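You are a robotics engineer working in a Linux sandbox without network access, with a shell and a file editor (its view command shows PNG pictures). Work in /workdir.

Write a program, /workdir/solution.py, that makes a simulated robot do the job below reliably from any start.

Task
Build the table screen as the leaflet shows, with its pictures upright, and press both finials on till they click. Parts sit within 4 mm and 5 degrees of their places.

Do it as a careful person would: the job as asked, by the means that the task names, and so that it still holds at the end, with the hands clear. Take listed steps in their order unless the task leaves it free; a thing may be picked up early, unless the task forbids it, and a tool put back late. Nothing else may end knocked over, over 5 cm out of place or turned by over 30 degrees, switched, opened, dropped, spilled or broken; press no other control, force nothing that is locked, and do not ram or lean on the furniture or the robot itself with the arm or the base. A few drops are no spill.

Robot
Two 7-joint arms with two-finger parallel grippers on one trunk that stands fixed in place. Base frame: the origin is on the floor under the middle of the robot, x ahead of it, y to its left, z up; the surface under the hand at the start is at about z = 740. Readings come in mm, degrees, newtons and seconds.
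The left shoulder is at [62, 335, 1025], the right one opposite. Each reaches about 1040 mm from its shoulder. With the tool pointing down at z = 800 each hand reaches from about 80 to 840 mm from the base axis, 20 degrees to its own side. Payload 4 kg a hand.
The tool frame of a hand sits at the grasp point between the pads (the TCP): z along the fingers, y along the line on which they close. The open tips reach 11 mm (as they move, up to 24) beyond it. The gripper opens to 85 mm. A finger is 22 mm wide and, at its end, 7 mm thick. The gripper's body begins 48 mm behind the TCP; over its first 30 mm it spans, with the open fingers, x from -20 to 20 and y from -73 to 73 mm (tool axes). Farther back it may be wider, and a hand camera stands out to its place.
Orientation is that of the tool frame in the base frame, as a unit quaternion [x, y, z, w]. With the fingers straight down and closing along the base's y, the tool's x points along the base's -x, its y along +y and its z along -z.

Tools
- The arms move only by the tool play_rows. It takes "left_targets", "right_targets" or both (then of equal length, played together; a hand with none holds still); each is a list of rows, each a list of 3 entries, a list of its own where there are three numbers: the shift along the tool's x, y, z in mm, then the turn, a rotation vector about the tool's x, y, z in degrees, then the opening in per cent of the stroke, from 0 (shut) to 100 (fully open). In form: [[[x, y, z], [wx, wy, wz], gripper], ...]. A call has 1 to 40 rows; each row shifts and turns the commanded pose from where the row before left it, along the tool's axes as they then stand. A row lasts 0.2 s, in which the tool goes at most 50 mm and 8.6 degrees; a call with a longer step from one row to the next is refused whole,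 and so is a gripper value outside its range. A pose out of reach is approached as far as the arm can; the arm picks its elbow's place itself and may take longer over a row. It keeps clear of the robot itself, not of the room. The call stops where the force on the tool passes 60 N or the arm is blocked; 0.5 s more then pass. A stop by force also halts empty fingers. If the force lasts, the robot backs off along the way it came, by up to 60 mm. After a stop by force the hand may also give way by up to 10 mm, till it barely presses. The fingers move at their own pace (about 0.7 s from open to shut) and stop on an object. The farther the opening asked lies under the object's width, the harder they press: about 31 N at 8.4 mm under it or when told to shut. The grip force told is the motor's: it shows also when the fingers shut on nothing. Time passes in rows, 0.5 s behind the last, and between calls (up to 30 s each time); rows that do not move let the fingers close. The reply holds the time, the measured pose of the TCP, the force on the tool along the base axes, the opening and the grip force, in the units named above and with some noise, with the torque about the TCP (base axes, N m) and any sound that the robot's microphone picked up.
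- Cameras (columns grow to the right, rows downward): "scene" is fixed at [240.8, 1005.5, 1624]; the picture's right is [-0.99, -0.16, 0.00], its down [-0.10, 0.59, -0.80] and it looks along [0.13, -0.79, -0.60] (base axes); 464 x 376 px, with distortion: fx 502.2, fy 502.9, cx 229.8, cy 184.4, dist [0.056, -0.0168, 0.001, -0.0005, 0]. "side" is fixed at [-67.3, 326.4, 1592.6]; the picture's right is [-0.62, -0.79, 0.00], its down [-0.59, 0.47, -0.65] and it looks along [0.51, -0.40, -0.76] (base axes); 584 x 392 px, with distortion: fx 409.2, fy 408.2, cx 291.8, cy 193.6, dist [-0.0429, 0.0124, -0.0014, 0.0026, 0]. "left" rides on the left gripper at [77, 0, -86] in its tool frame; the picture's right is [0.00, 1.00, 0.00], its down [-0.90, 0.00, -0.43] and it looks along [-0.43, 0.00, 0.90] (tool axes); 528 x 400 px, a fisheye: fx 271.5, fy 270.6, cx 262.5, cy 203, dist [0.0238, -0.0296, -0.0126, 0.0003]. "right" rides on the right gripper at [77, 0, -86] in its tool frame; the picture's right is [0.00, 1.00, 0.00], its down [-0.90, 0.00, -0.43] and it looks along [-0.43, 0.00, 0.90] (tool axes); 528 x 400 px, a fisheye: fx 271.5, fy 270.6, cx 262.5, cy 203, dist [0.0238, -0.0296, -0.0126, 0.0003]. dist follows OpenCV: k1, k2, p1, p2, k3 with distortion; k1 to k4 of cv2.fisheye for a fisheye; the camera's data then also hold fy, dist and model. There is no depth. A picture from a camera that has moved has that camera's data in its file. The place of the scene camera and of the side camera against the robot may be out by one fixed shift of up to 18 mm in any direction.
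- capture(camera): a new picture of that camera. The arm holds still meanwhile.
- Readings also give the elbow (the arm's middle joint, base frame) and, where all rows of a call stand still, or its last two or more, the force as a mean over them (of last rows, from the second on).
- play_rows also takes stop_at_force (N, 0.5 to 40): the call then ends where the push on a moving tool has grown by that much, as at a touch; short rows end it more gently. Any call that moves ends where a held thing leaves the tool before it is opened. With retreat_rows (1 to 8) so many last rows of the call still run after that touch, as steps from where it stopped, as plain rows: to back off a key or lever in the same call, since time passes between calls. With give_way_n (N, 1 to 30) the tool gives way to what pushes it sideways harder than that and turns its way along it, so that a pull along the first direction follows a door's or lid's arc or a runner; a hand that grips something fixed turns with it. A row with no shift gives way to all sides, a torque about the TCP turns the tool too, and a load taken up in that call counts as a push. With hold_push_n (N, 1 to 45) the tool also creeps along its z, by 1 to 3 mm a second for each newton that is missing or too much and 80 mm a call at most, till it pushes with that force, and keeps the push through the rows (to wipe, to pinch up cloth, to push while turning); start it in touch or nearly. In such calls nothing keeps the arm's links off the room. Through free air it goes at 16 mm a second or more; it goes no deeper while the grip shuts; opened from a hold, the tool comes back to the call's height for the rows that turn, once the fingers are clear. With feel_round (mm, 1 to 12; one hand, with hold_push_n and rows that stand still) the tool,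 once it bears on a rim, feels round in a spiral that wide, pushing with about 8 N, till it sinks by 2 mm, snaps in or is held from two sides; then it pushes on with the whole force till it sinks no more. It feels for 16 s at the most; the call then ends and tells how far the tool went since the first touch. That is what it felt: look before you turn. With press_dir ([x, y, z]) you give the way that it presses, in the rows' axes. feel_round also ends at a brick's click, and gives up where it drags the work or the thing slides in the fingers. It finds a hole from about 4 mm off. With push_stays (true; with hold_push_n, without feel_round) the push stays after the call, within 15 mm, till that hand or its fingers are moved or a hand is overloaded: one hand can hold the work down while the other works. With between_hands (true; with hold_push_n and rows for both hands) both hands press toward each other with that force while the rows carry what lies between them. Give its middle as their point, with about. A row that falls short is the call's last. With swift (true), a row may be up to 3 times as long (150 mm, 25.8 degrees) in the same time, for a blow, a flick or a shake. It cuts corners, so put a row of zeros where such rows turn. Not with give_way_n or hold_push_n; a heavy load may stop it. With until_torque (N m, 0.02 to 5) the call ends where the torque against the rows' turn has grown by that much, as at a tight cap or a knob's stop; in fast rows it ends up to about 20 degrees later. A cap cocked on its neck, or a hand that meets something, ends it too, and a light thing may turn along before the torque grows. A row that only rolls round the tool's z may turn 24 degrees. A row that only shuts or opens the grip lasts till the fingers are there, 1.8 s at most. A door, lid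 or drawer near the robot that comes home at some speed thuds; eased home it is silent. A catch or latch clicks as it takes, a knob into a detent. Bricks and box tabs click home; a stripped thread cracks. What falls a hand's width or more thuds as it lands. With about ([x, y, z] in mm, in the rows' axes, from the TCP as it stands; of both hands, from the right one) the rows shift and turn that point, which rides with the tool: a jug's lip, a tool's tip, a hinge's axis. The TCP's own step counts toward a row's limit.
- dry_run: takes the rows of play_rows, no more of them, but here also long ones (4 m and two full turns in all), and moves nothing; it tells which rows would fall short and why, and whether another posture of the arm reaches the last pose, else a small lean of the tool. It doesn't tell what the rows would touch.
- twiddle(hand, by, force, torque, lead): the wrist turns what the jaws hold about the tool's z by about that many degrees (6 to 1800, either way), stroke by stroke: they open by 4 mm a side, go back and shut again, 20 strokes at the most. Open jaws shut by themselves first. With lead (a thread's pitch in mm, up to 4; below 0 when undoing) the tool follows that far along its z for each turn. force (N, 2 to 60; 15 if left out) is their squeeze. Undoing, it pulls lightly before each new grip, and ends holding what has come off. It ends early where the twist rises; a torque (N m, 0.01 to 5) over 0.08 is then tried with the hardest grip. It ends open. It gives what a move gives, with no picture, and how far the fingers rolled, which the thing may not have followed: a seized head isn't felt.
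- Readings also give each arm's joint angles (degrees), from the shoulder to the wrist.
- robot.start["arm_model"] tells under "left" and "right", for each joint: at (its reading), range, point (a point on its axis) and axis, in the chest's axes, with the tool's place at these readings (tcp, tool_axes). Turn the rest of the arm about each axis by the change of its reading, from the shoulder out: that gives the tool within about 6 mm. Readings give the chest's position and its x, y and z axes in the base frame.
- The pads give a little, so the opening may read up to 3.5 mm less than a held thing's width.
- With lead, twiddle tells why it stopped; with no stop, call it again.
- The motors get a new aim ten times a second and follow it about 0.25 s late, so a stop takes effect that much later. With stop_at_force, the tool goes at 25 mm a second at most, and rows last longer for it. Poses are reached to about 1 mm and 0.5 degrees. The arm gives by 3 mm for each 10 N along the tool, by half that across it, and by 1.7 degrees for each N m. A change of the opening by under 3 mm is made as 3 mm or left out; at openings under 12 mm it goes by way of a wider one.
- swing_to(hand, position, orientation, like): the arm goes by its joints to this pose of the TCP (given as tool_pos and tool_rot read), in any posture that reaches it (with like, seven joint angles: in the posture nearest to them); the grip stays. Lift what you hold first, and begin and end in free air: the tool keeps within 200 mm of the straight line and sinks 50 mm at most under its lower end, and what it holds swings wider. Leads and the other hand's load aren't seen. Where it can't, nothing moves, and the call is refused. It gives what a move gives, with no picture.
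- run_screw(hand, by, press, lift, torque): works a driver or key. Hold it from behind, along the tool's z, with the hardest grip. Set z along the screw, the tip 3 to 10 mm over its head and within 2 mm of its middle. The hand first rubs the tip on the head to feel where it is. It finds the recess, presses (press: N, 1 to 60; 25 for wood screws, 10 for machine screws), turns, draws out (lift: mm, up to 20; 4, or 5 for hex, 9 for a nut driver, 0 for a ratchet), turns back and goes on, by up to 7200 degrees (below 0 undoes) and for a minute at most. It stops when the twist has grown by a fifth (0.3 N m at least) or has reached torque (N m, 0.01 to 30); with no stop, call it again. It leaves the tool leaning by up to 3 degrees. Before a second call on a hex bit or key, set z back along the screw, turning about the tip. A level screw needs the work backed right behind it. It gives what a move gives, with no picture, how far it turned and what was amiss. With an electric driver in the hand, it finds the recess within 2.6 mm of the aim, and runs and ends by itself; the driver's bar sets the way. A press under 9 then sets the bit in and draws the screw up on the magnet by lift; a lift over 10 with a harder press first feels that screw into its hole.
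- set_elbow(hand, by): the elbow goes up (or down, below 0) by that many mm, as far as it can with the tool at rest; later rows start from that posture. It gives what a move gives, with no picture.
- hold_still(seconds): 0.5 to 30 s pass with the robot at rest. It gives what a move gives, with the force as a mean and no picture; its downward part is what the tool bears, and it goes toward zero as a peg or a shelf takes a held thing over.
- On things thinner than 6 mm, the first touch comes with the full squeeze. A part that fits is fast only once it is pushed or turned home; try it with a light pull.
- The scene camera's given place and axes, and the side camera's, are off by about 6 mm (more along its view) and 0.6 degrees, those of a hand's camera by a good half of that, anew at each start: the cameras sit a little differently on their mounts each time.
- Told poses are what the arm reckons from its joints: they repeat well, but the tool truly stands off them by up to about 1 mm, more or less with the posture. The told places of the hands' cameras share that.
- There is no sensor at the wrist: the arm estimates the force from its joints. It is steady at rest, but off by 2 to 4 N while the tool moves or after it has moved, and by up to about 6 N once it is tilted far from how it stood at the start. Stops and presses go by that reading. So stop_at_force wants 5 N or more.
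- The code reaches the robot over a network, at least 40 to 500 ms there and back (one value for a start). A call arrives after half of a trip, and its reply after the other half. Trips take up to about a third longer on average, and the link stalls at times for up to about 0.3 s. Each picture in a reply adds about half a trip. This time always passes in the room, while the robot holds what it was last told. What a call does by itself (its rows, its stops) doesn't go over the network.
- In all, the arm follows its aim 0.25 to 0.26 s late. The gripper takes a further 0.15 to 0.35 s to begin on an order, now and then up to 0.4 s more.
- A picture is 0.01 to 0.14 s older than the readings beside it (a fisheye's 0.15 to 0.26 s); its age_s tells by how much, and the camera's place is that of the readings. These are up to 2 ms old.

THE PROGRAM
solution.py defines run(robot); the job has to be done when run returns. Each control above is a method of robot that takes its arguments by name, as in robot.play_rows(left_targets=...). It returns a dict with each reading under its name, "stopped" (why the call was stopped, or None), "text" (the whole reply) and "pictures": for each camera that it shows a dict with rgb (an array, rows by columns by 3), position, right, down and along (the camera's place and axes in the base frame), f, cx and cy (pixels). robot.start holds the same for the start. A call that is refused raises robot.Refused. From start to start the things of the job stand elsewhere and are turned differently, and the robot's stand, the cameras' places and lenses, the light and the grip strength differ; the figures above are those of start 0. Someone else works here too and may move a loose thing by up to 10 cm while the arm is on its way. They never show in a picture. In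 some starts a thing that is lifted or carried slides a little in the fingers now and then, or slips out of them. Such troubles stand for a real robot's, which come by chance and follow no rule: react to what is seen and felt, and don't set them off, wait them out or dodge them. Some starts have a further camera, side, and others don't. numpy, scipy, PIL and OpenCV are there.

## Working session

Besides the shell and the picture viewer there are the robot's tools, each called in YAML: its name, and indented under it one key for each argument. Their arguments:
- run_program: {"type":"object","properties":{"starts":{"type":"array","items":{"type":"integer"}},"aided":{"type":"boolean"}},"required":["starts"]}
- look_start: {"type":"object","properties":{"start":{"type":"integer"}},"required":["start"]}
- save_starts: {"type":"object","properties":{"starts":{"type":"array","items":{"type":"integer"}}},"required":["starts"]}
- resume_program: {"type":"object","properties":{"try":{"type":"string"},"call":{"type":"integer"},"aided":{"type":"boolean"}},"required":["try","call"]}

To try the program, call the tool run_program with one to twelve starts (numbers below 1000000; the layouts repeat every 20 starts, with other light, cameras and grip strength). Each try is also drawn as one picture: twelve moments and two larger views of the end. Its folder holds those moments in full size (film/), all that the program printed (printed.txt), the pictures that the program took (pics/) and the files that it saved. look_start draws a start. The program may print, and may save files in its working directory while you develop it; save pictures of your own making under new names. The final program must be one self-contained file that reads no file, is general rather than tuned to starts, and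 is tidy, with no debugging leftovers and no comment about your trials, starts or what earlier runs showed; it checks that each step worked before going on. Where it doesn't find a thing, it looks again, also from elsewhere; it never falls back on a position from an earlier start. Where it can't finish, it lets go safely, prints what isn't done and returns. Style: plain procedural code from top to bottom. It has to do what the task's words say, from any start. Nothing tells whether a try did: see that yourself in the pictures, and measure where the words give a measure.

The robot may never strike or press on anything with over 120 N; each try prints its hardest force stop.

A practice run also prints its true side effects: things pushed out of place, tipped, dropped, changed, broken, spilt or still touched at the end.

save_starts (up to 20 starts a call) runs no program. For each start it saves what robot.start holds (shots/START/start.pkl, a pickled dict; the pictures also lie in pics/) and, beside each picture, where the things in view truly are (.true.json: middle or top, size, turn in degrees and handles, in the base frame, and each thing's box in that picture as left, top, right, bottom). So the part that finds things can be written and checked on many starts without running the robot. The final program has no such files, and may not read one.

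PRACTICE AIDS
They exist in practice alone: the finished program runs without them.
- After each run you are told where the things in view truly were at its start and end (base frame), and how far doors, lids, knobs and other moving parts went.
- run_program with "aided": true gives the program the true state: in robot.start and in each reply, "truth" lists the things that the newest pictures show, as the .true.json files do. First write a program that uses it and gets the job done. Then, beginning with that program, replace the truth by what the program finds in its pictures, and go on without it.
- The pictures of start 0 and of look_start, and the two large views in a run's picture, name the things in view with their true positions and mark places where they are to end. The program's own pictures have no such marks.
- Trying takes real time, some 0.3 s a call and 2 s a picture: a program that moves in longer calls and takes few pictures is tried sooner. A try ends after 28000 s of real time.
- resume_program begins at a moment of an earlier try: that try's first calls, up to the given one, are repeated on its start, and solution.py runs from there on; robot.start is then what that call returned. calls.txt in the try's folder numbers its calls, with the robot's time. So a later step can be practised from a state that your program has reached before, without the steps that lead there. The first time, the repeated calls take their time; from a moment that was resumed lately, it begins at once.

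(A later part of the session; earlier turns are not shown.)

View /workdir/v/a.png

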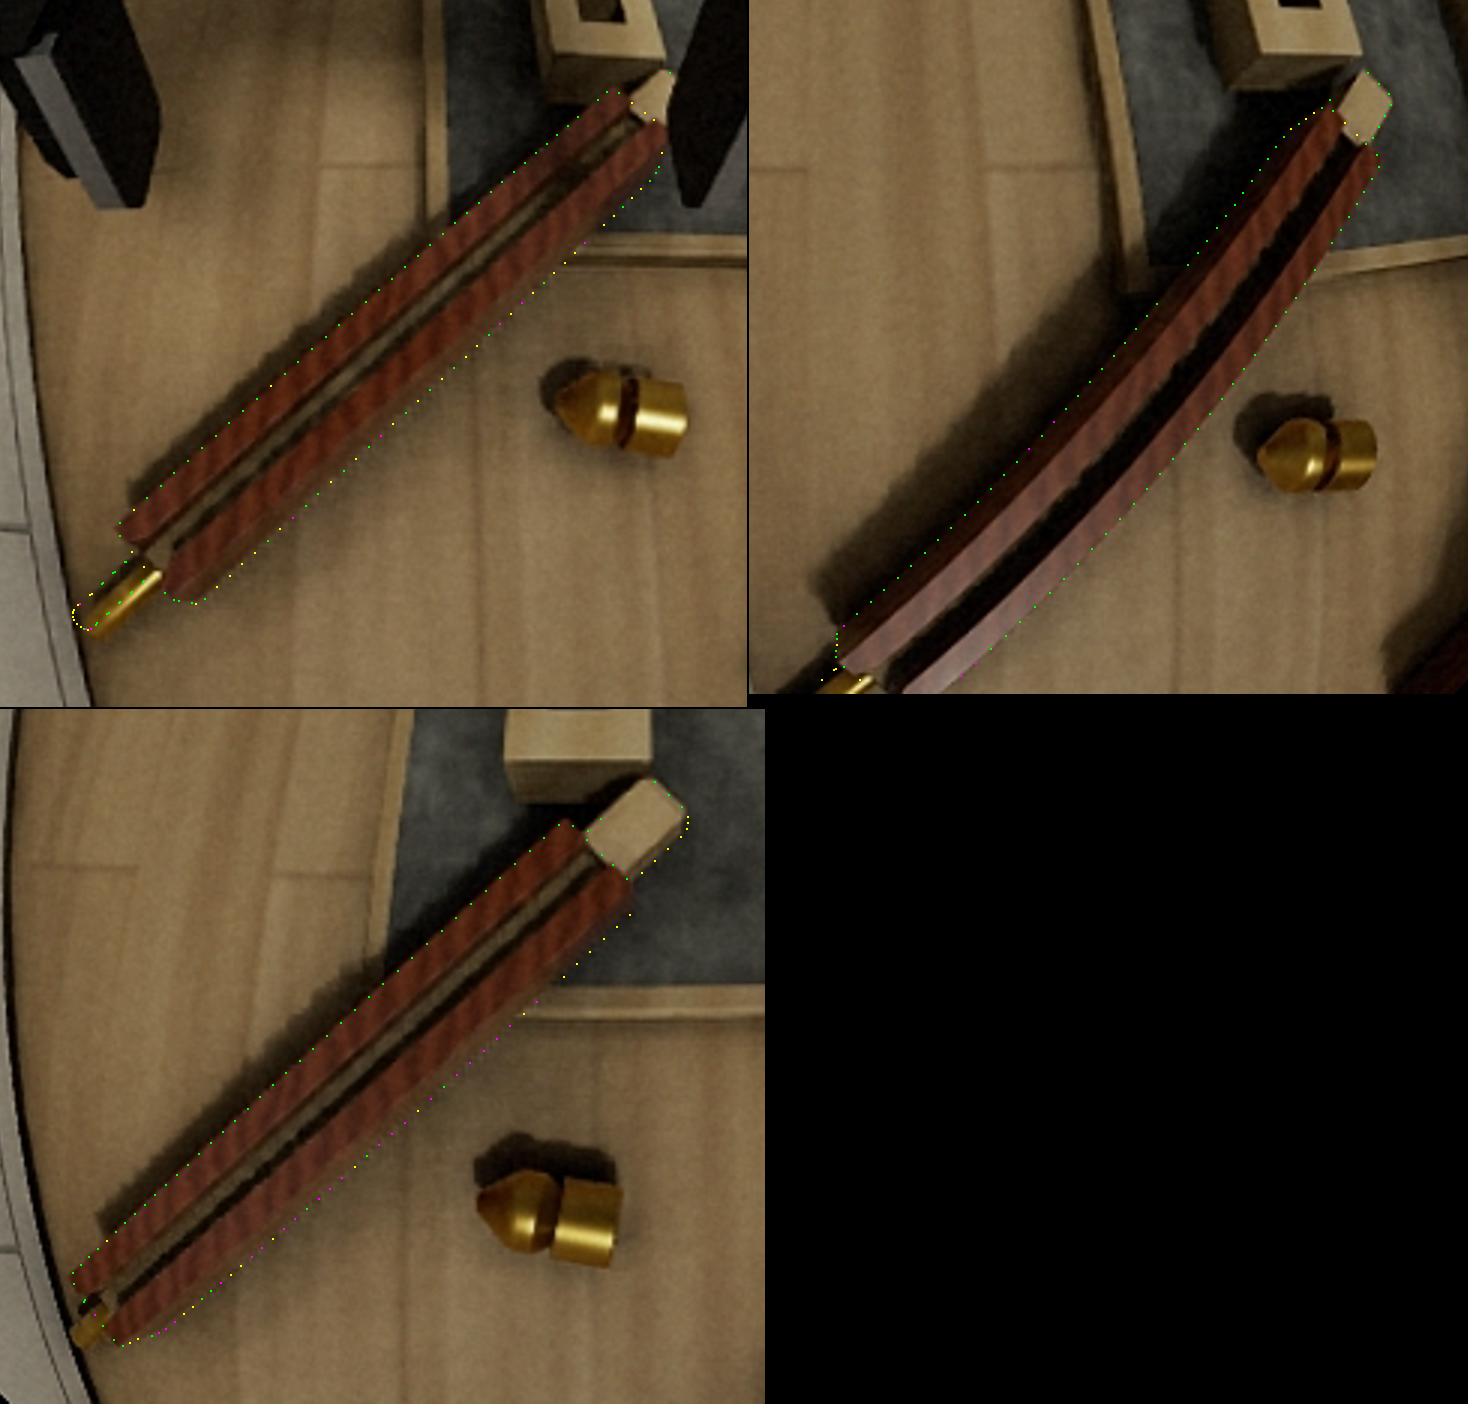

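```bash
cd /workdir; export OMP_NUM_THREADS=1; cat > tools/last.py <<'E'
"""crops of the last survey pictures round a part's true place: RUN:name[:call] ..."""
import sys; sys.path.insert(0,'/workdir/tools')
from dbg import *
ims=[]
for arg in sys.argv[1:]:
    run,kind,*c=arg.split(':'); m=module(); R=Run(m,run); m.set_up_arms(R.L[0][2]); top=int(c[0]) if c else len(R.L); got=[]
    for i in sorted(R.files,reverse=True):
        if i>top: continue
        o=R.L[i][2]; h=R.L[i][1]['camera']; T=[t for t in o.get('truth',[]) if t['name']==NAME.get(kind,kind)]
        if not T: continue
        t=max(T,key=lambda t:t['tilt']); 
        if kind in('brace','post') and t['tilt']<3: continue
        p=dict(o['pictures'][h]); p['rgb']=np.array(Image.open(R.files[i]).convert('RGB')); v=m.make_view(p,h,np.eye(4),85); q=m.project(v,np.array(t['centre'],float))
        if not m.in_picture(v,q): continue
        d=np.linalg.norm(v['pose'][:3,3]-t['centre']); r=int(271*(m.SHAPES[kind]['radius']+50)/d)
        got.append((d,Image.fromarray(p['rgb']).crop((q[0]-r,q[1]-r,q[0]+r,q[1]+r)).resize((350,350),Image.BICUBIC).rotate(180),i,t))
        if len(got)==8: break
    got=sorted(got,key=lambda g:g[0])[:5]; print(arg,[g[2] for g in got],{k:got[0][3][k] for k in('centre','yaw','tilt','foot_top_z')}); ims+=[g[1] for g in got]+[Image.new('RGB',(350,350))]*(5-len(got))
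pack(ims)
E
python3 tools/last.py 025_start87:"narrow panel" 025_start92:"narrow panel" 025_start80:brace 025_start95:brace 025_start82:"plum panel" 025_start91:"plum panel"
```

```text
025_start87:narrow panel [597, 591, 600, 594, 584] {'centre': [527.0, 238.0, 769.0], 'yaw': -90.0, 'tilt': 0, 'foot_top_z': [749.0, 789.0]}
025_start92:narrow panel [592, 586, 605, 599, 595] {'centre': [507.0, 83.0, 760.0], 'yaw': -49.0, 'tilt': 0, 'foot_top_z': [740.0, 780.0]}
025_start80:brace [489, 492, 486, 477, 483] {'centre': [467.0, -360.0, 754.0], 'yaw': 147.0, 'tilt': 90, 'foot_top_z': [749.0, 759.0]}
025_start95:brace [410, 407, 404, 397, 391] {'centre': [504.0, -83.0, 763.0], 'yaw': 141.0, 'tilt': 90, 'foot_top_z': [740.0, 785.0]}
025_start82:plum panel [1127, 1124, 1121, 1099, 1105] {'centre': [450.0, 280.0, 766.0], 'yaw': -168.0, 'tilt': 90, 'foot_top_z': [763.0, 769.0]}
025_start91:plum panel [909, 912, 906, 887, 900] {'centre': [506.0, 136.0, 791.0], 'yaw': 105.0, 'tilt': 90, 'foot_top_z': [740.0, 843.0]}
```

View /workdir/v/a.png

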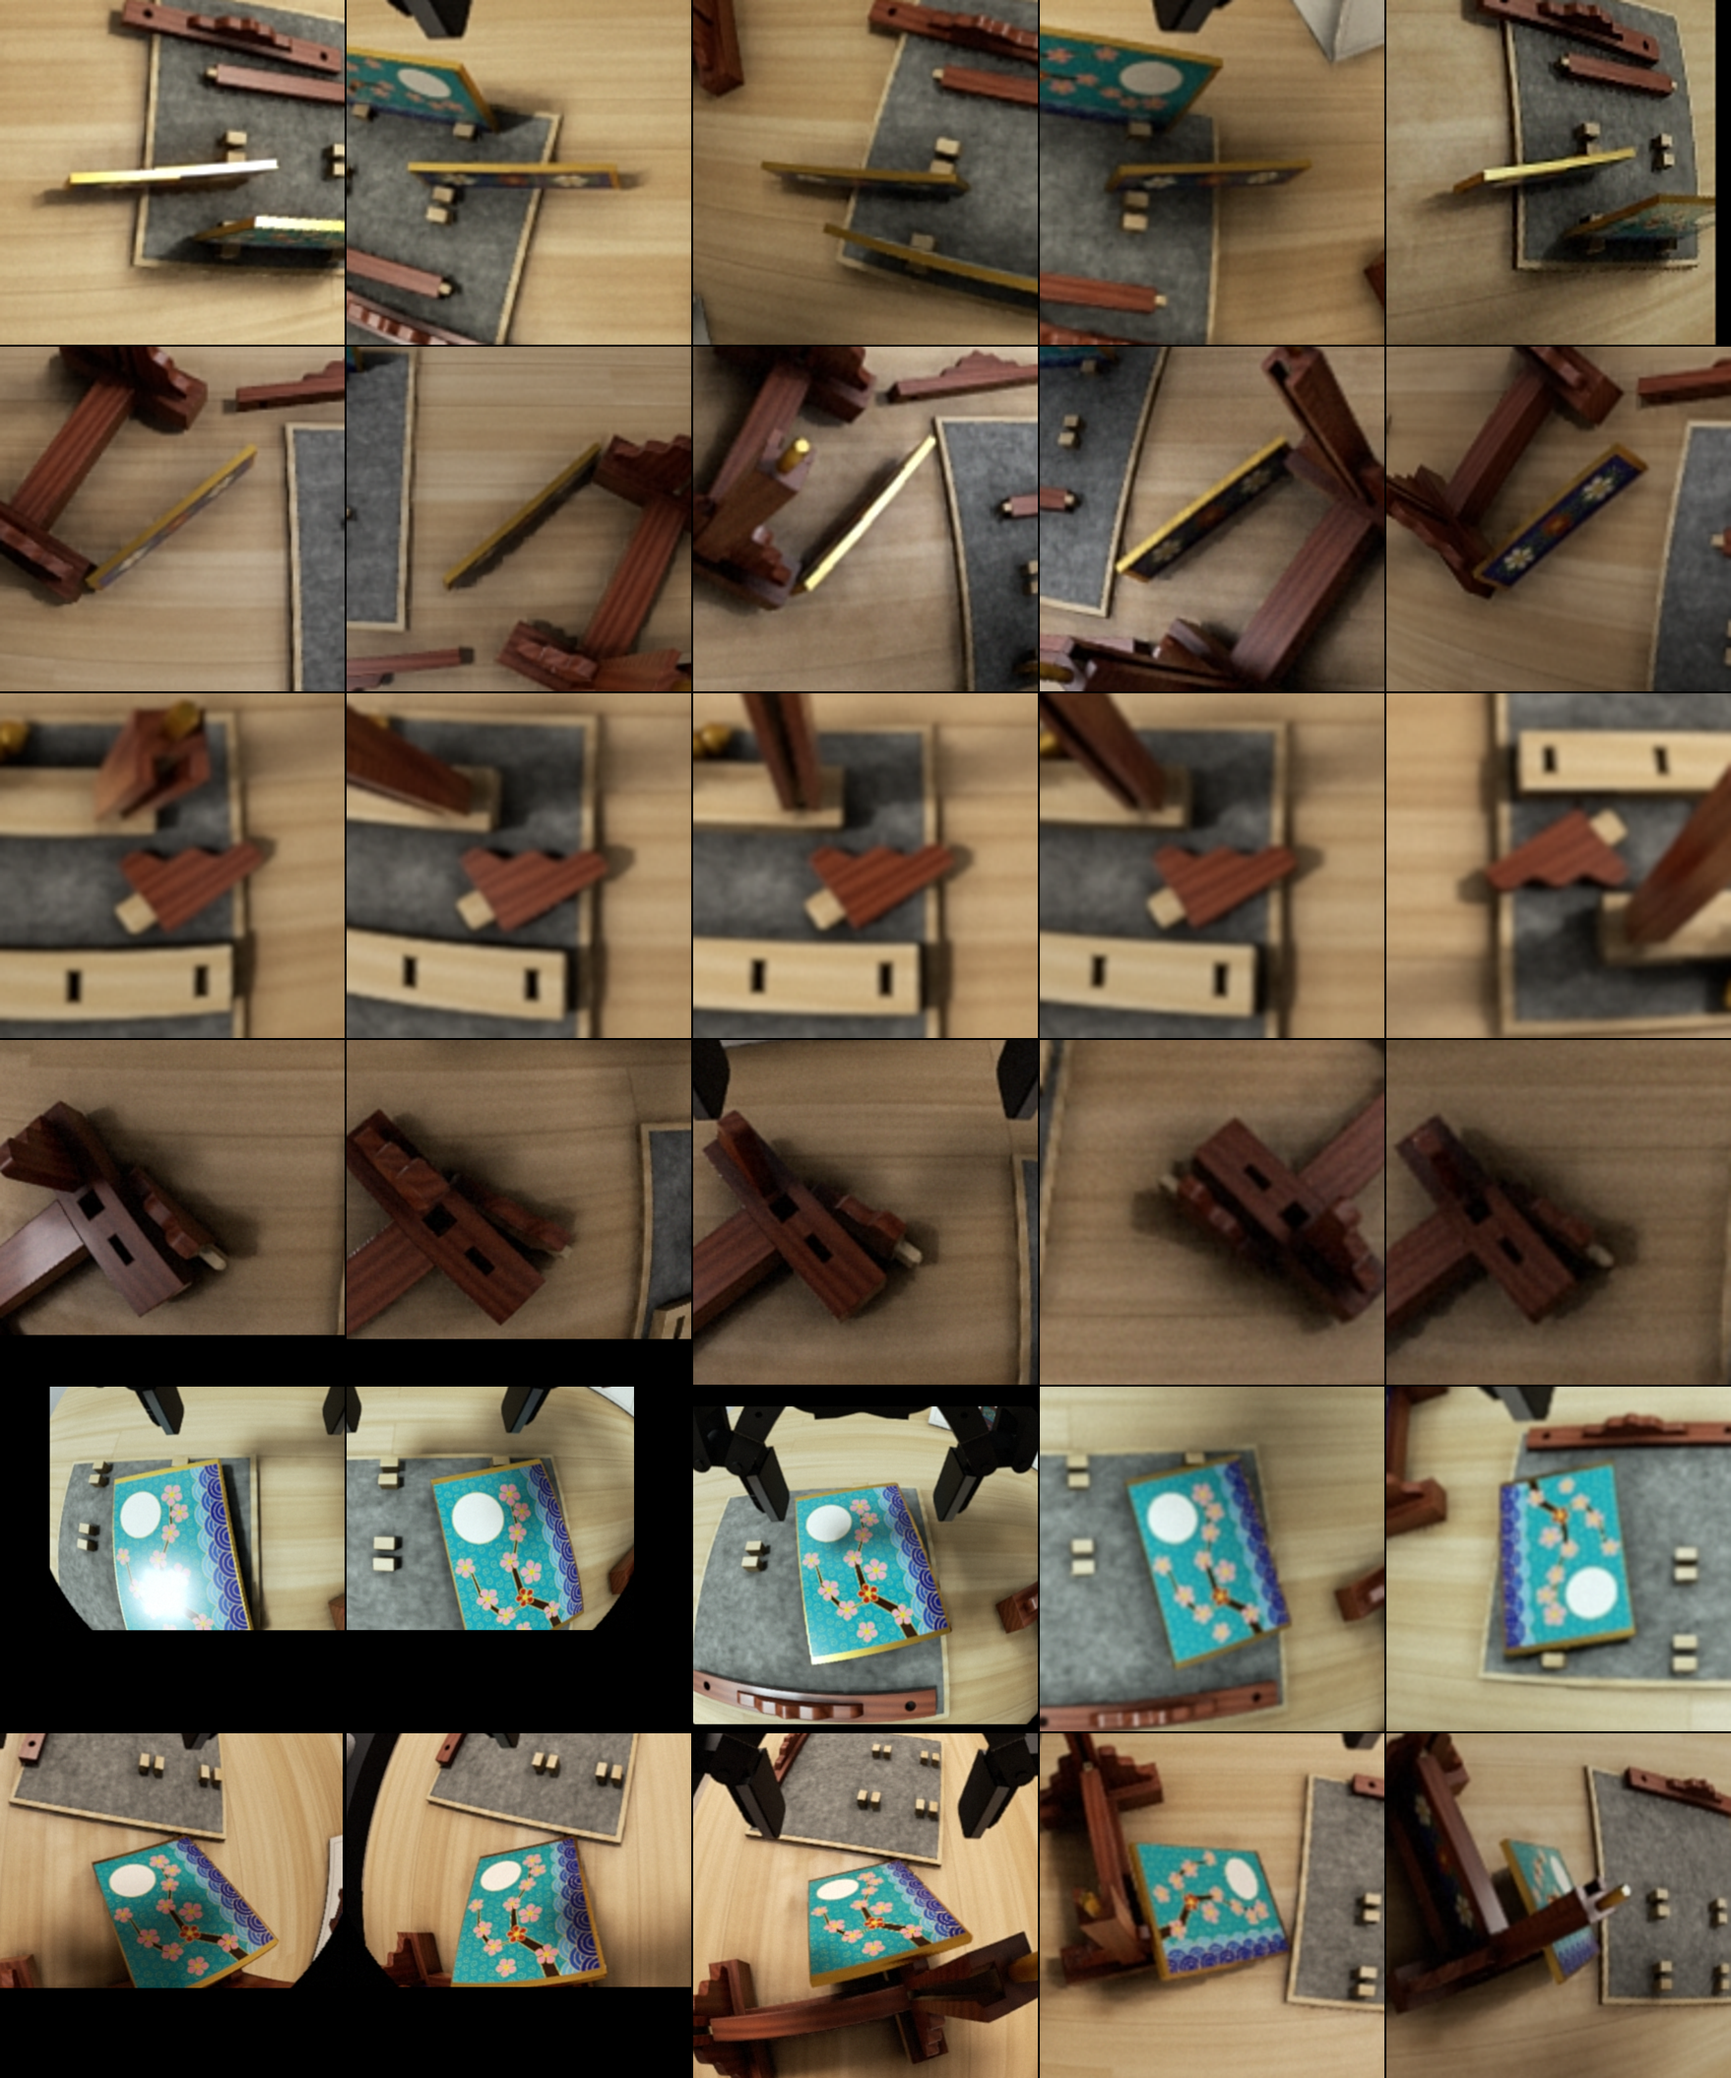

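```bash
cd /workdir; export OMP_NUM_THREADS=1; awk '/DROP post/{f=1} f' runs/025_start85/notes.txt | grep -v "seat_part TROUBLE" | cut -c1-190 | awk '!/meas/ || ++n%4==1' | head -90
```

```text
[222 t533] DROP post lift [ 566. -294.  963.]
[236 t570] meas r post 0.0 0.68 d [  3.    0.3 -36.5   0.5  -1.   -0. ] E[-1.6 -0.3  0.8] y4.9 t1.3/0 | base E[-0.6 -0.4  0.3] y-0.0 t0.1/0
[237 t578] fit_part TROUBLE the post has slid in the fingers
[254 t605] stop: stopped in row 8 (right hand): the force on the tool changed by as much as was asked; the commanded pose now lies on the row's line, as far along as the tool got ["stopped i
[258 t608] meas r post 1.0 0.6 d [ 0.1  0.1  0.2  0.3 -0.1  0. ] E[-1.6 -0.8 -0.1] y5.0 t0.1/1 | base E[-0.5 -0.3  0.4] y-0.0 t0.1/0
[260 t614] stop: stopped in row 8 (right hand): the force on the tool changed by as much as was asked; the commanded pose now lies on the row's line, as far along as the tool got ["stopped i
[266 t623] stop: stopped in row 9 (right hand): the force on the tool changed by as much as was asked; the commanded pose now lies on the row's line, as far along as the tool got ["stopped i
[278 t641] stop: stopped in row 8 (right hand): the force on the tool changed by as much as was asked; the commanded pose now lies on the row's line, as far along as the tool got ["stopped i
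[282 t644] meas r post 1.0 0.61 d [-1.1  0.7 -1.   0.2  0.3 -0. ] E[-2.4 -0.8 -0.2] y5.7 t0.4/1 | base E[-1.7 -0.4  0.3] y-0.0 t0.1/0
[284 t650] stop: stopped in row 9 (right hand): the force on the tool changed by as much as was asked; the commanded pose now lies on the row's line, as far along as the tool got ["stopped i
[294 t664] stop: stopped in row 9 (right hand): the force on the tool changed by as much as was asked; the commanded pose now lies on the row's line, as far along as the tool got ["stopped i
[300 t675] stop: stopped in row 7 (right hand): the force on the tool changed by as much as was asked; the commanded pose now lies on the row's line, as far along as the tool got ["stopped i
[304 t678] meas r post 1.0 0.59 d [-0.   1.  -0.1  0.4  0.1 -0. ] E[-2.3 -0.  -0.1] y8.0 t0.3/1 | base E[-0.5  0.2  0.3] y-0.1 t0.1/0
[306 t684] stop: stopped in row 8 (right hand): the force on the tool changed by as much as was asked; the commanded pose now lies on the row's line, as far along as the tool got ["stopped i
[312 t695] stop: stopped in row 9 (right hand): the force on the tool changed by as much as was asked; the commanded pose now lies on the row's line, as far along as the tool got ["stopped i
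[318 t706] stop: stopped in row 8 (right hand): the force on the tool changed by as much as was asked; the commanded pose now lies on the row's line, as far along as the tool got ["stopped i
[324 t715] stop: stopped in row 8 (right hand): the force on the tool changed by as much as was asked; the commanded pose now lies on the row's line, as far along as the tool got ["stopped i
[328 t718] meas r post 1.0 0.57 d [ 0.5 -0.3 -0.3 -0.1 -0.2  0. ] E[-2.5 -0.1  0.6] y10.8 t0.3/1 | base E[-1.5 -0.   0.5] y-0.0 t0.1/0
[330 t726] stop: stopped in row 8 (right hand): the force on the tool changed by as much as was asked; the commanded pose now lies on the row's line, as far along as the tool got ["stopped i
[336 t738] stop: stopped in row 9 (right hand): the force on the tool changed by as much as was asked; the commanded pose now lies on the row's line, as far along as the tool got ["stopped i
[342 t749] stop: stopped in row 8 (right hand): the force on the tool changed by as much as was asked; the commanded pose now lies on the row's line, as far along as the tool got ["stopped i
[348 t760] stop: stopped in row 7 (right hand): the force on the tool changed by as much as was asked; the commanded pose now lies on the row's line, as far along as the tool got ["stopped i
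[350 t768] fit_part TROUBLE the post does not find its way in
[355 t772] meas r post 1.0 0.57 d [-0.5  1.5  1.2  0.9  0.1 -0. ] E[-2.2  0.5  0.7] y9.9 t1.0/1 | base E[-2.  -0.1  0.4] y-0.1 t0.1/0
[362 t788] stop: stopped in row 6 (right hand): the force on the tool changed by as much as was asked; the commanded pose now lies on the row's line, as far along as the tool got ["stopped i
[363 t793] fit_part TROUBLE the right hand did not arrive: stopped in row 6 (right hand): the force on the tool changed by as much as was asked; the commanded pose now lies on the row's line
[380 t853] survey [('base', 0), ('brace', 0.88), ('leaflet', 0.69), ('post boa', 0.78), ('panel bo', 0.8), ('post', 0.85), ('plum pan', 0.91), ('narrow p', 0.83), ('top rail', 0.62), ('middl
[394 t893] stop: stopped in row 7 (right hand): the force on the tool changed by as much as was asked; the commanded pose now lies on the row's line, as far along as the tool got ["stopped i
[395 t898] fit_part TROUBLE the right hand did not arrive: stopped in row 7 (right hand): the force on the tool changed by as much as was asked; the commanded pose now lies on the row's line
[412 t930] grip l post 20.0 cost 6.0
[415 t938] HAND OVER True
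[427 t973] meas l post 1.0 0.79 d [ 0.3 -5.2 -1.9 -2.1 -0.3  0. ] E[-0.8  0.9 -0.5] y-0.9 t2.2/2 | base E[-1.5  0.8  0.3] y-0.0 t0.0/0
[446 t1003] meas l post 1.0 0.74 d [-0.1  0.1  0.5  0.  -0.1  0.2] E[-0.6  1.2 -0.9] y-0.9 t0.1/0 | base E[-1.5  1.7 -0.7] y0.1 t0.0/0
[454 t1017] seat l post 0.0 0.73 d [ 0.6 -1.  -0.2  0.2  0.   0.1] E[-0.2  1.5 -0.4] y-0.9 t0.0/0 | base E[-1.1  1.3 -0.3] y0.1 t0.0/0 p[0. 0.]
[460 t1037] close r post [0.4  0.68] 0.79 d [ 0.1  0.4  0.  -0.  -0.   0.7] E[-2.  -0.3  0.4] y0.6 t0.0/0 
[464 t1045] grip r post 20.0 cost 0.0
[466 t1050] DROP post 0 [ 554. -393. 1051.]
[467 t1052] stop: None ['heard: thud'] [[-1.4, -4.2, 0.8], [0.9, -1.1, 0.3]]
[469 t1055] fit_part TROUBLE the post slipped out of the right hand
[499 t1135] survey [('base', 0), ('brace', 0.88), ('brace', 0.84), ('brace', 0.78), ('brace', 0.84), ('post', 0.86), ('leaflet', 0.69), ('post boa', 0.86), ('panel bo', 0.79), ('post', 0.86)
[503 t1155] close r post [1.58 0.08] 0.77 d [-0.1 -1.6  0.   0.  -0.  -0.1] E[-1.1  2.1  0.4] y-0.1 t0.0/0 
[507 t1163] grip r post 20.0 cost 0.0
[530 t1204] meas r post 1.0 0.78 d [ 0.1 -0.1 -0.3 -0.1  0.1 -0. ] E[-1.2  0.3  1.3] y-0.2 t0.1/1 | base E[-1.6 -0.3  1.7] y-0.0 t0.2/0 p[0.1 0.4]
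[537 t1217] seat r post 0.0 0.69 d [ 0.4 -0.4 -0.3  0.1 -0.1  0.2] E[-1.7  0.7  1.3] y-0.0 t0.1/0 | base E[-2.  -0.1  1.4] y-0.0 t0.1/0 p[ 0. -0.] p[ 0. -0.]
[541 t1230] close l narrow panel [1.22 0.16] 0.77 d [ 1.2  0.2  0.  -0.  -0.   0.2] E[-0.8  1.2  0. ] y0.3 t0.0/0 
[545 t1239] grip l narrow panel 5.5 cost 1.0
[547 t1244] DROP narrow panel lift [509. 383. 835.]
[550 t1248] fit_part TROUBLE the narrow panel slipped out of the left hand
[578 t1329] survey [('base', 0), ('brace', 0.88), ('brace', 0.84), ('brace', 0.78), ('brace', 0.84), ('post', 0.86), ('post', 0.86), ('leaflet', 0.69), ('post boa', 0.9), ('panel bo', 0.81),
[582 t1364] close l narrow panel [0.8  0.01] 0.75 d [ 0.8 -0.1 -0.   0.  -0.   0. ] E[-0.2  1.   0. ] y0.1 t0.0/0 
[586 t1372] grip l narrow panel 5.5 cost 1.0
[589 t1383] fit_part TROUBLE the narrow panel slipped out of the left hand
[615 t1453] survey [('base', 0), ('brace', 0.88), ('brace', 0.84), ('brace', 0.78), ('brace', 0.84), ('post', 0.86), ('post', 0.86), ('leaflet', 0.74), ('post boa', 0.89), ('panel bo', 0.83)
[624 t1491] around - narrow panel 0.0 0.71 d [  -0.2    0.9   -0.1 -167.1   -0.9    0.9] E[-0.6 -0.   0.6] y-0.0 t82.7/84 
[630 t1504] close l narrow panel [0.87 0.16] 0.74 d [-0.7  0.1  0.5  0.   0.2 -0. ] E[-0.9  0.8  0.6] y-0.2 t82.7/84 
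[637 t1520] close_on TROUBLE the left hand holds 0 mm, which is not the narrow panel
[637 t1520] fit_part TROUBLE the left hand holds 0 mm, which is not the narrow panel
[665 t1616] survey [('base', 0), ('brace', 0.88), ('brace', 0.84), ('brace', 0.78), ('brace', 0.84), ('post', 0.86), ('post', 0.86), ('leaflet', 0.6), ('post boa', 0.87), ('panel bo', 0.62),
[674 t1662] around - narrow panel 0.0 0.7 d [ 0.1  6.5 -0.5 -6.2  0.3  3.9] E[-0.2  0.4  0.6] y0.2 t83.8/85 
[678 t1672] close l narrow panel [1.11 0.06] 0.65 d [ 1.  -0.1  0.5 -0.  -0.1 -0. ] E[-0.7  1.4  0.6] y0.2 t83.8/85 
[682 t1681] grip l narrow panel 39.6 cost 6.0
[699 t1719] grip r narrow panel 5.5 cost 1.0
[702 t1726] HAND OVER True
[717 t1758] meas r narrow panel 1.0 0.76 d [-0.1 -0.   0.2 -0.   0.   0. ] E[-1.3  0.4  0.3] y-0.3 t0.5/0 | base E[-1.7 -0.6  1. ] y-0.0 t0.0/0 p[-0.4  0. ] p[ 0. -0.]
[730 t1787] seat r narrow panel 0.0 0.95 d [  0.7   0.4 -49.9   0.1   0.    0.1] E[-1.8 -0.2  0.7] y-0.1 t0.1/0 | base E[-1.8 -0.2  1.2] y-0.1 t0.1/0 p[ 0. -0.] p[ 0. -0.]
[741 t1808] around - middle rail 0.0 0.68 d [  0.1   1.5  -1.3 -22.    0.1   0.3] E[-1.   0.3  0.5] y-0.5 t178.3/0 
[745 t1819] close l middle rail [0.13 0.24] 0.75 d [ 0.   0.1  0.   0.  -0.   0.2] E[-1.1  0.3  0.5] y-0.7 t178.3/0 
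[749 t1827] grip l middle rail 16.6 cost 1.0
[753 t1841] REFUSED swing_to it found no way there; nothing moved
[755 t1846] REFUSED swing_to it found no way there; nothing moved
[758 t1850] REFUSED swing_to it found no way there; nothing moved
[759 t1850] REFUSED swing_to it found no way there; nothing moved
[778 t1884] meas l middle rail 1.0 0.73 d [ 0.2  0.3 -0.2 -0.1  0.1  0. ] E[-1.6 -0.2  0.6] y-0.1 t179.9/0 | base E[-1.6  0.3  1. ] y-0.1 t0.1/0 p[-0.2  0. ] p[ 0.2 -0.1]
[786 t1906] seat l middle rail 0.0 0.68 d [-0.3  0.2 25.6 -0.   0.1  0.2] E[-1.7  0.2  0.2] y-0.2 t179.9/0 | base E[-1.7  0.3  0.7] y-0.2 t0.1/0 p[0. 0.] p[0. 0.]
[790 t1914] close l plum panel [0.05 0.07] 0.95 d [-0.   0.  -0.  -0.   0.   0.1] E[-0.7 -0.2 -0. ] y0.3 t0.0/0 
[794 t1922] grip l plum panel 5.5 cost 0.0
[819 t1972] seat l plum panel 0.0 0.95 d [-0.4  0.2  1.7 -0.2  0.2 -0.3] E[-1.1  0.4  0.3] y-0.2 t0.0/0 | base E[-1.1  0.5  0.9] y-0.2 t0.0/0 p[-0.  0.] p[-0.  0.]
[830 t1997] around - top rail 0.0 0.68 d [ 0.4  1.6 -0.4 -6.2  0.  -0.5] E[-0.6  0.2  0.8] y-0.3 t90.8/90 
[834 t2015] close l top rail [0.51 0.02] 0.86 d [-0.4 -0.  -0.3 -0.   0.  -0. ] E[-1.1  0.4  0.8] y-0.3 t90.8/90 
[838 t2023] grip l top rail 11.8 cost 15.0
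[858 t2066] grip r top rail 21.8 cost 0.0
[861 t2073] HAND OVER True
[868 t2089] meas r top rail 1.0 0.76 d [ 0.4  0.3 -1.2  0.1  0.1 -0.1] E[-1.7  1.1  0.8] y-0.5 t0.4/1 | base E[-1.6 -0.2  1.1] y-0.0 t0.1/0 p[-0.   0.1] p[0.1 0. ]
[885 t2119] seat r top rail 0.0 0.84 d [-0.8 -0.6 -0.7  0.1  0.1  0. ] E[-2.  -0.4  0.5] y0.0 t0.0/0 | base E[-2.  -0.6  1.1] y0.0 t0.0/0 p[-0.  0.] p[-0.  0.]
[895 t2142] around - finial 0.0 0.75 d [-1.6 -1.1  0.3  0.8 -5.2 -0.1] E[-1.   1.7  1.8] y-87.6 t83.8/89 
[899 t2152] close r finial [0.42 0.09] 0.79 d [ 0.   0.4  0.   0.1  0.  -0. ] E[-1.4  1.6  1.8] y-87.7 t83.8/89 
[903 t2160] grip r finial 17.8 cost 0.5
[916 t2186] meas r finial 1.0 0.71 d [-0.2 -0.  -0.5  0.1 -0.4 -0.1] E[-0.3  0.3  1.7] y176.5 t0.1/1 | base E[-0.1 -0.7  1.6] y0.1 t0.1/0 p[-0.4 -0.1] p[-0. -0.]
[927 t2206] stop: None ['heard: snap'] [[0.6, -1.9, 0.0], [-0.2, -1.9, 1.0]]
[930 t2211] fit_part TROUBLE the right hand did not arrive: out of reach
```

```bash
cd /workdir; wc -l src/*.py; python3 tools/calls.py runs/025_start85 918 945
```

```text
  286 src/a_shapes.py
  170 src/b_vision.py
  412 src/c_motion.py
  400 src/d_finding.py
  269 src/e_grasping.py
  434 src/f_building.py
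 1971 total
918 play_ r 2191.4 9r [25.4  0.  -2.3] [0. 0. 0.] g0 {'stop_at_force': 8} -> [423.  -29.7 978.2] F [ 0.7 -1.3 -9.5] w 17.8 22.8 q [ -1  58  -2 106 -77  98 -16] 
919 hold_still 2192.9 [(85.1, [0.6, -1.9, 0.0]), (17.8, [0.7, -1.3, -9.5])]
920 capture right
921 capture left
922 play_ r 2196.2 1r [0.4 0.  0.6] [0.2 0.  0.1] g0 {'stop_at_force': 10} -> [423.  -29.8 978.5] F [ 0.6 -1.3 -9.5] w 17.8 22.4 q [ -1  58  -2 106 -77  98 -16] 
923 play_ r 2198.7 8r [11.9  0.  -1.1] [0. 0. 0.] g0 {'stop_at_force': 7} -> [422.9 -29.7 966.8] F [ 1.2 -0.4 -7.7] w 17.8 23.2 q [ -1  59  -2 106 -76  98 -15] 
924 hold_still 2200.3 [(85.1, [0.6, -1.9, 0.0]), (17.8, [1.2, -0.5, -7.7])]
925 capture right
926 capture left
927 play_ r 2206.0 14r [13.1 -0.2 -1.2] [ 0.  -4.8  0. ] g0 {'stop_at_force': 20} -> [422.6 -28.2 960.1] F [-0.2 -1.9  1. ] w 17.8 23.1 q [ -2  64  -4 104 -77 100 -12] ['heard: snap']
928 play_ r 2208.0 1r [0 0 0] [0 0 0] g35  -> [422.7 -28.2 960. ] F [  0.5  -1.  -12.2] w 29.6 0.0 q [ -2  64  -4 104 -77 100 -12] 
929 play_ r 2209.5 3r [-11.8  -0.1   2.2] [0. 0. 0.] g35  -> [423.1 -28.9 965.4] F [  1.6  -0.5 -11.1] w 29.6 0.1 q [ -2  63  -4 105 -77 100 -13] 
930 play_ r 2210.6 1r [0. 0. 0.] [0. 0. 0.] g35  -> [423.1 -28.9 965.2] F [  1.5  -0.5 -11.1] w 29.6 0.0 q [ -2  63  -4 105 -77 100 -13] 
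931 swing l 2214.6 [-22.2  11.8   0.   83.1   0.   85.1 102.2] -> [ 430.1  479.1 1100.8] F [-1.2 -3.1  0.5] w 85.1 0.1 q [-22  12   1  83   0  85 102] 
932 play_ r 2216.1 2r [-34.4  -0.2   6.4] [0. 0. 0.] g35  -> [ 423.3  -28.8 1000.3] F [  1.4  -0.3 -11. ] w 29.2 0.0 q [ -2  58  -4 106 -78 100 -16] 
933 play_ r 2217.3 1r [0. 0. 0.] [0. 0. 0.] g35  -> [ 423.1  -28.6 1000. ] F [  1.   -0.5 -11.3] w 29.2 0.1 q [ -2  58  -4 106 -78 100 -16] 
934 swing r 2224.5 [-22.3  11.8   0.   83.2   0.   85.1 102.3] -> [ 429.6 -481.  1099.7] F [-0.3  0.3 -0.3] w 29.6 0.0 q [-24  12  -2  83   0  85 102] 
935 play_ l 2225.7 1r [0 0 0] [0 0 0] g100  -> [ 430.2  478.8 1100.6] F [-0.6 -3.2  1.8] w 85.1 0.1 q [-21  12   1  83   0  85 102] 
936 swing l 2229.0 [ 24.5  23.4   0.   74.1   0.   82.4 130.5] -> [ 494.5  127.9 1060.1] F [-0.2  0.8  0.3] w 85.1 0.1 q [ 25  23   0  74   0  82 130] 
937 hold_still 2230.5 [(85.1, [-0.1, 0.9, 0.2]), (29.6, [0.2, 1.2, -1.4])]
938 capture left
939 swing l 2234.8 [-30.   21.  -25.   80.1   8.8  80.8 160. ] -> [ 495.2  429.9 1060.2] F [ 1.1 -0.8  0.1] w 85.1 0.2 q [-30  21 -25  80   9  81 160] 
940 hold_still 2236.3 [(85.1, [1.0, -0.7, 0.4]), (29.6, [-0.1, 1.4, -1.7])]
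941 capture left
942 swing l 2248.8 [ 24.3  31.3   0.   61.3   0.   87.3 -49.2] -> [ 545.2  109.6 1060. ] F [ 0.5 -1.1 -1.3] w 85.1 0.0 q [ 25  31   2  62  -1  87 -48] 
943 hold_still 2250.2 [(85.1, [0.5, -1.0, -1.3]), (29.6, [0.1, -0.4, -0.4])]
944 capture left
945 swing l 2253.9 [-10.6  25.5   0.   70.9   0.   83.6 -14.3] -> [ 545.7  420.  1059.3] F [ 0.6 -2.6  1. ] w 85.1 0.1 q [-10  25   2  71  -1  83 -14] 
```

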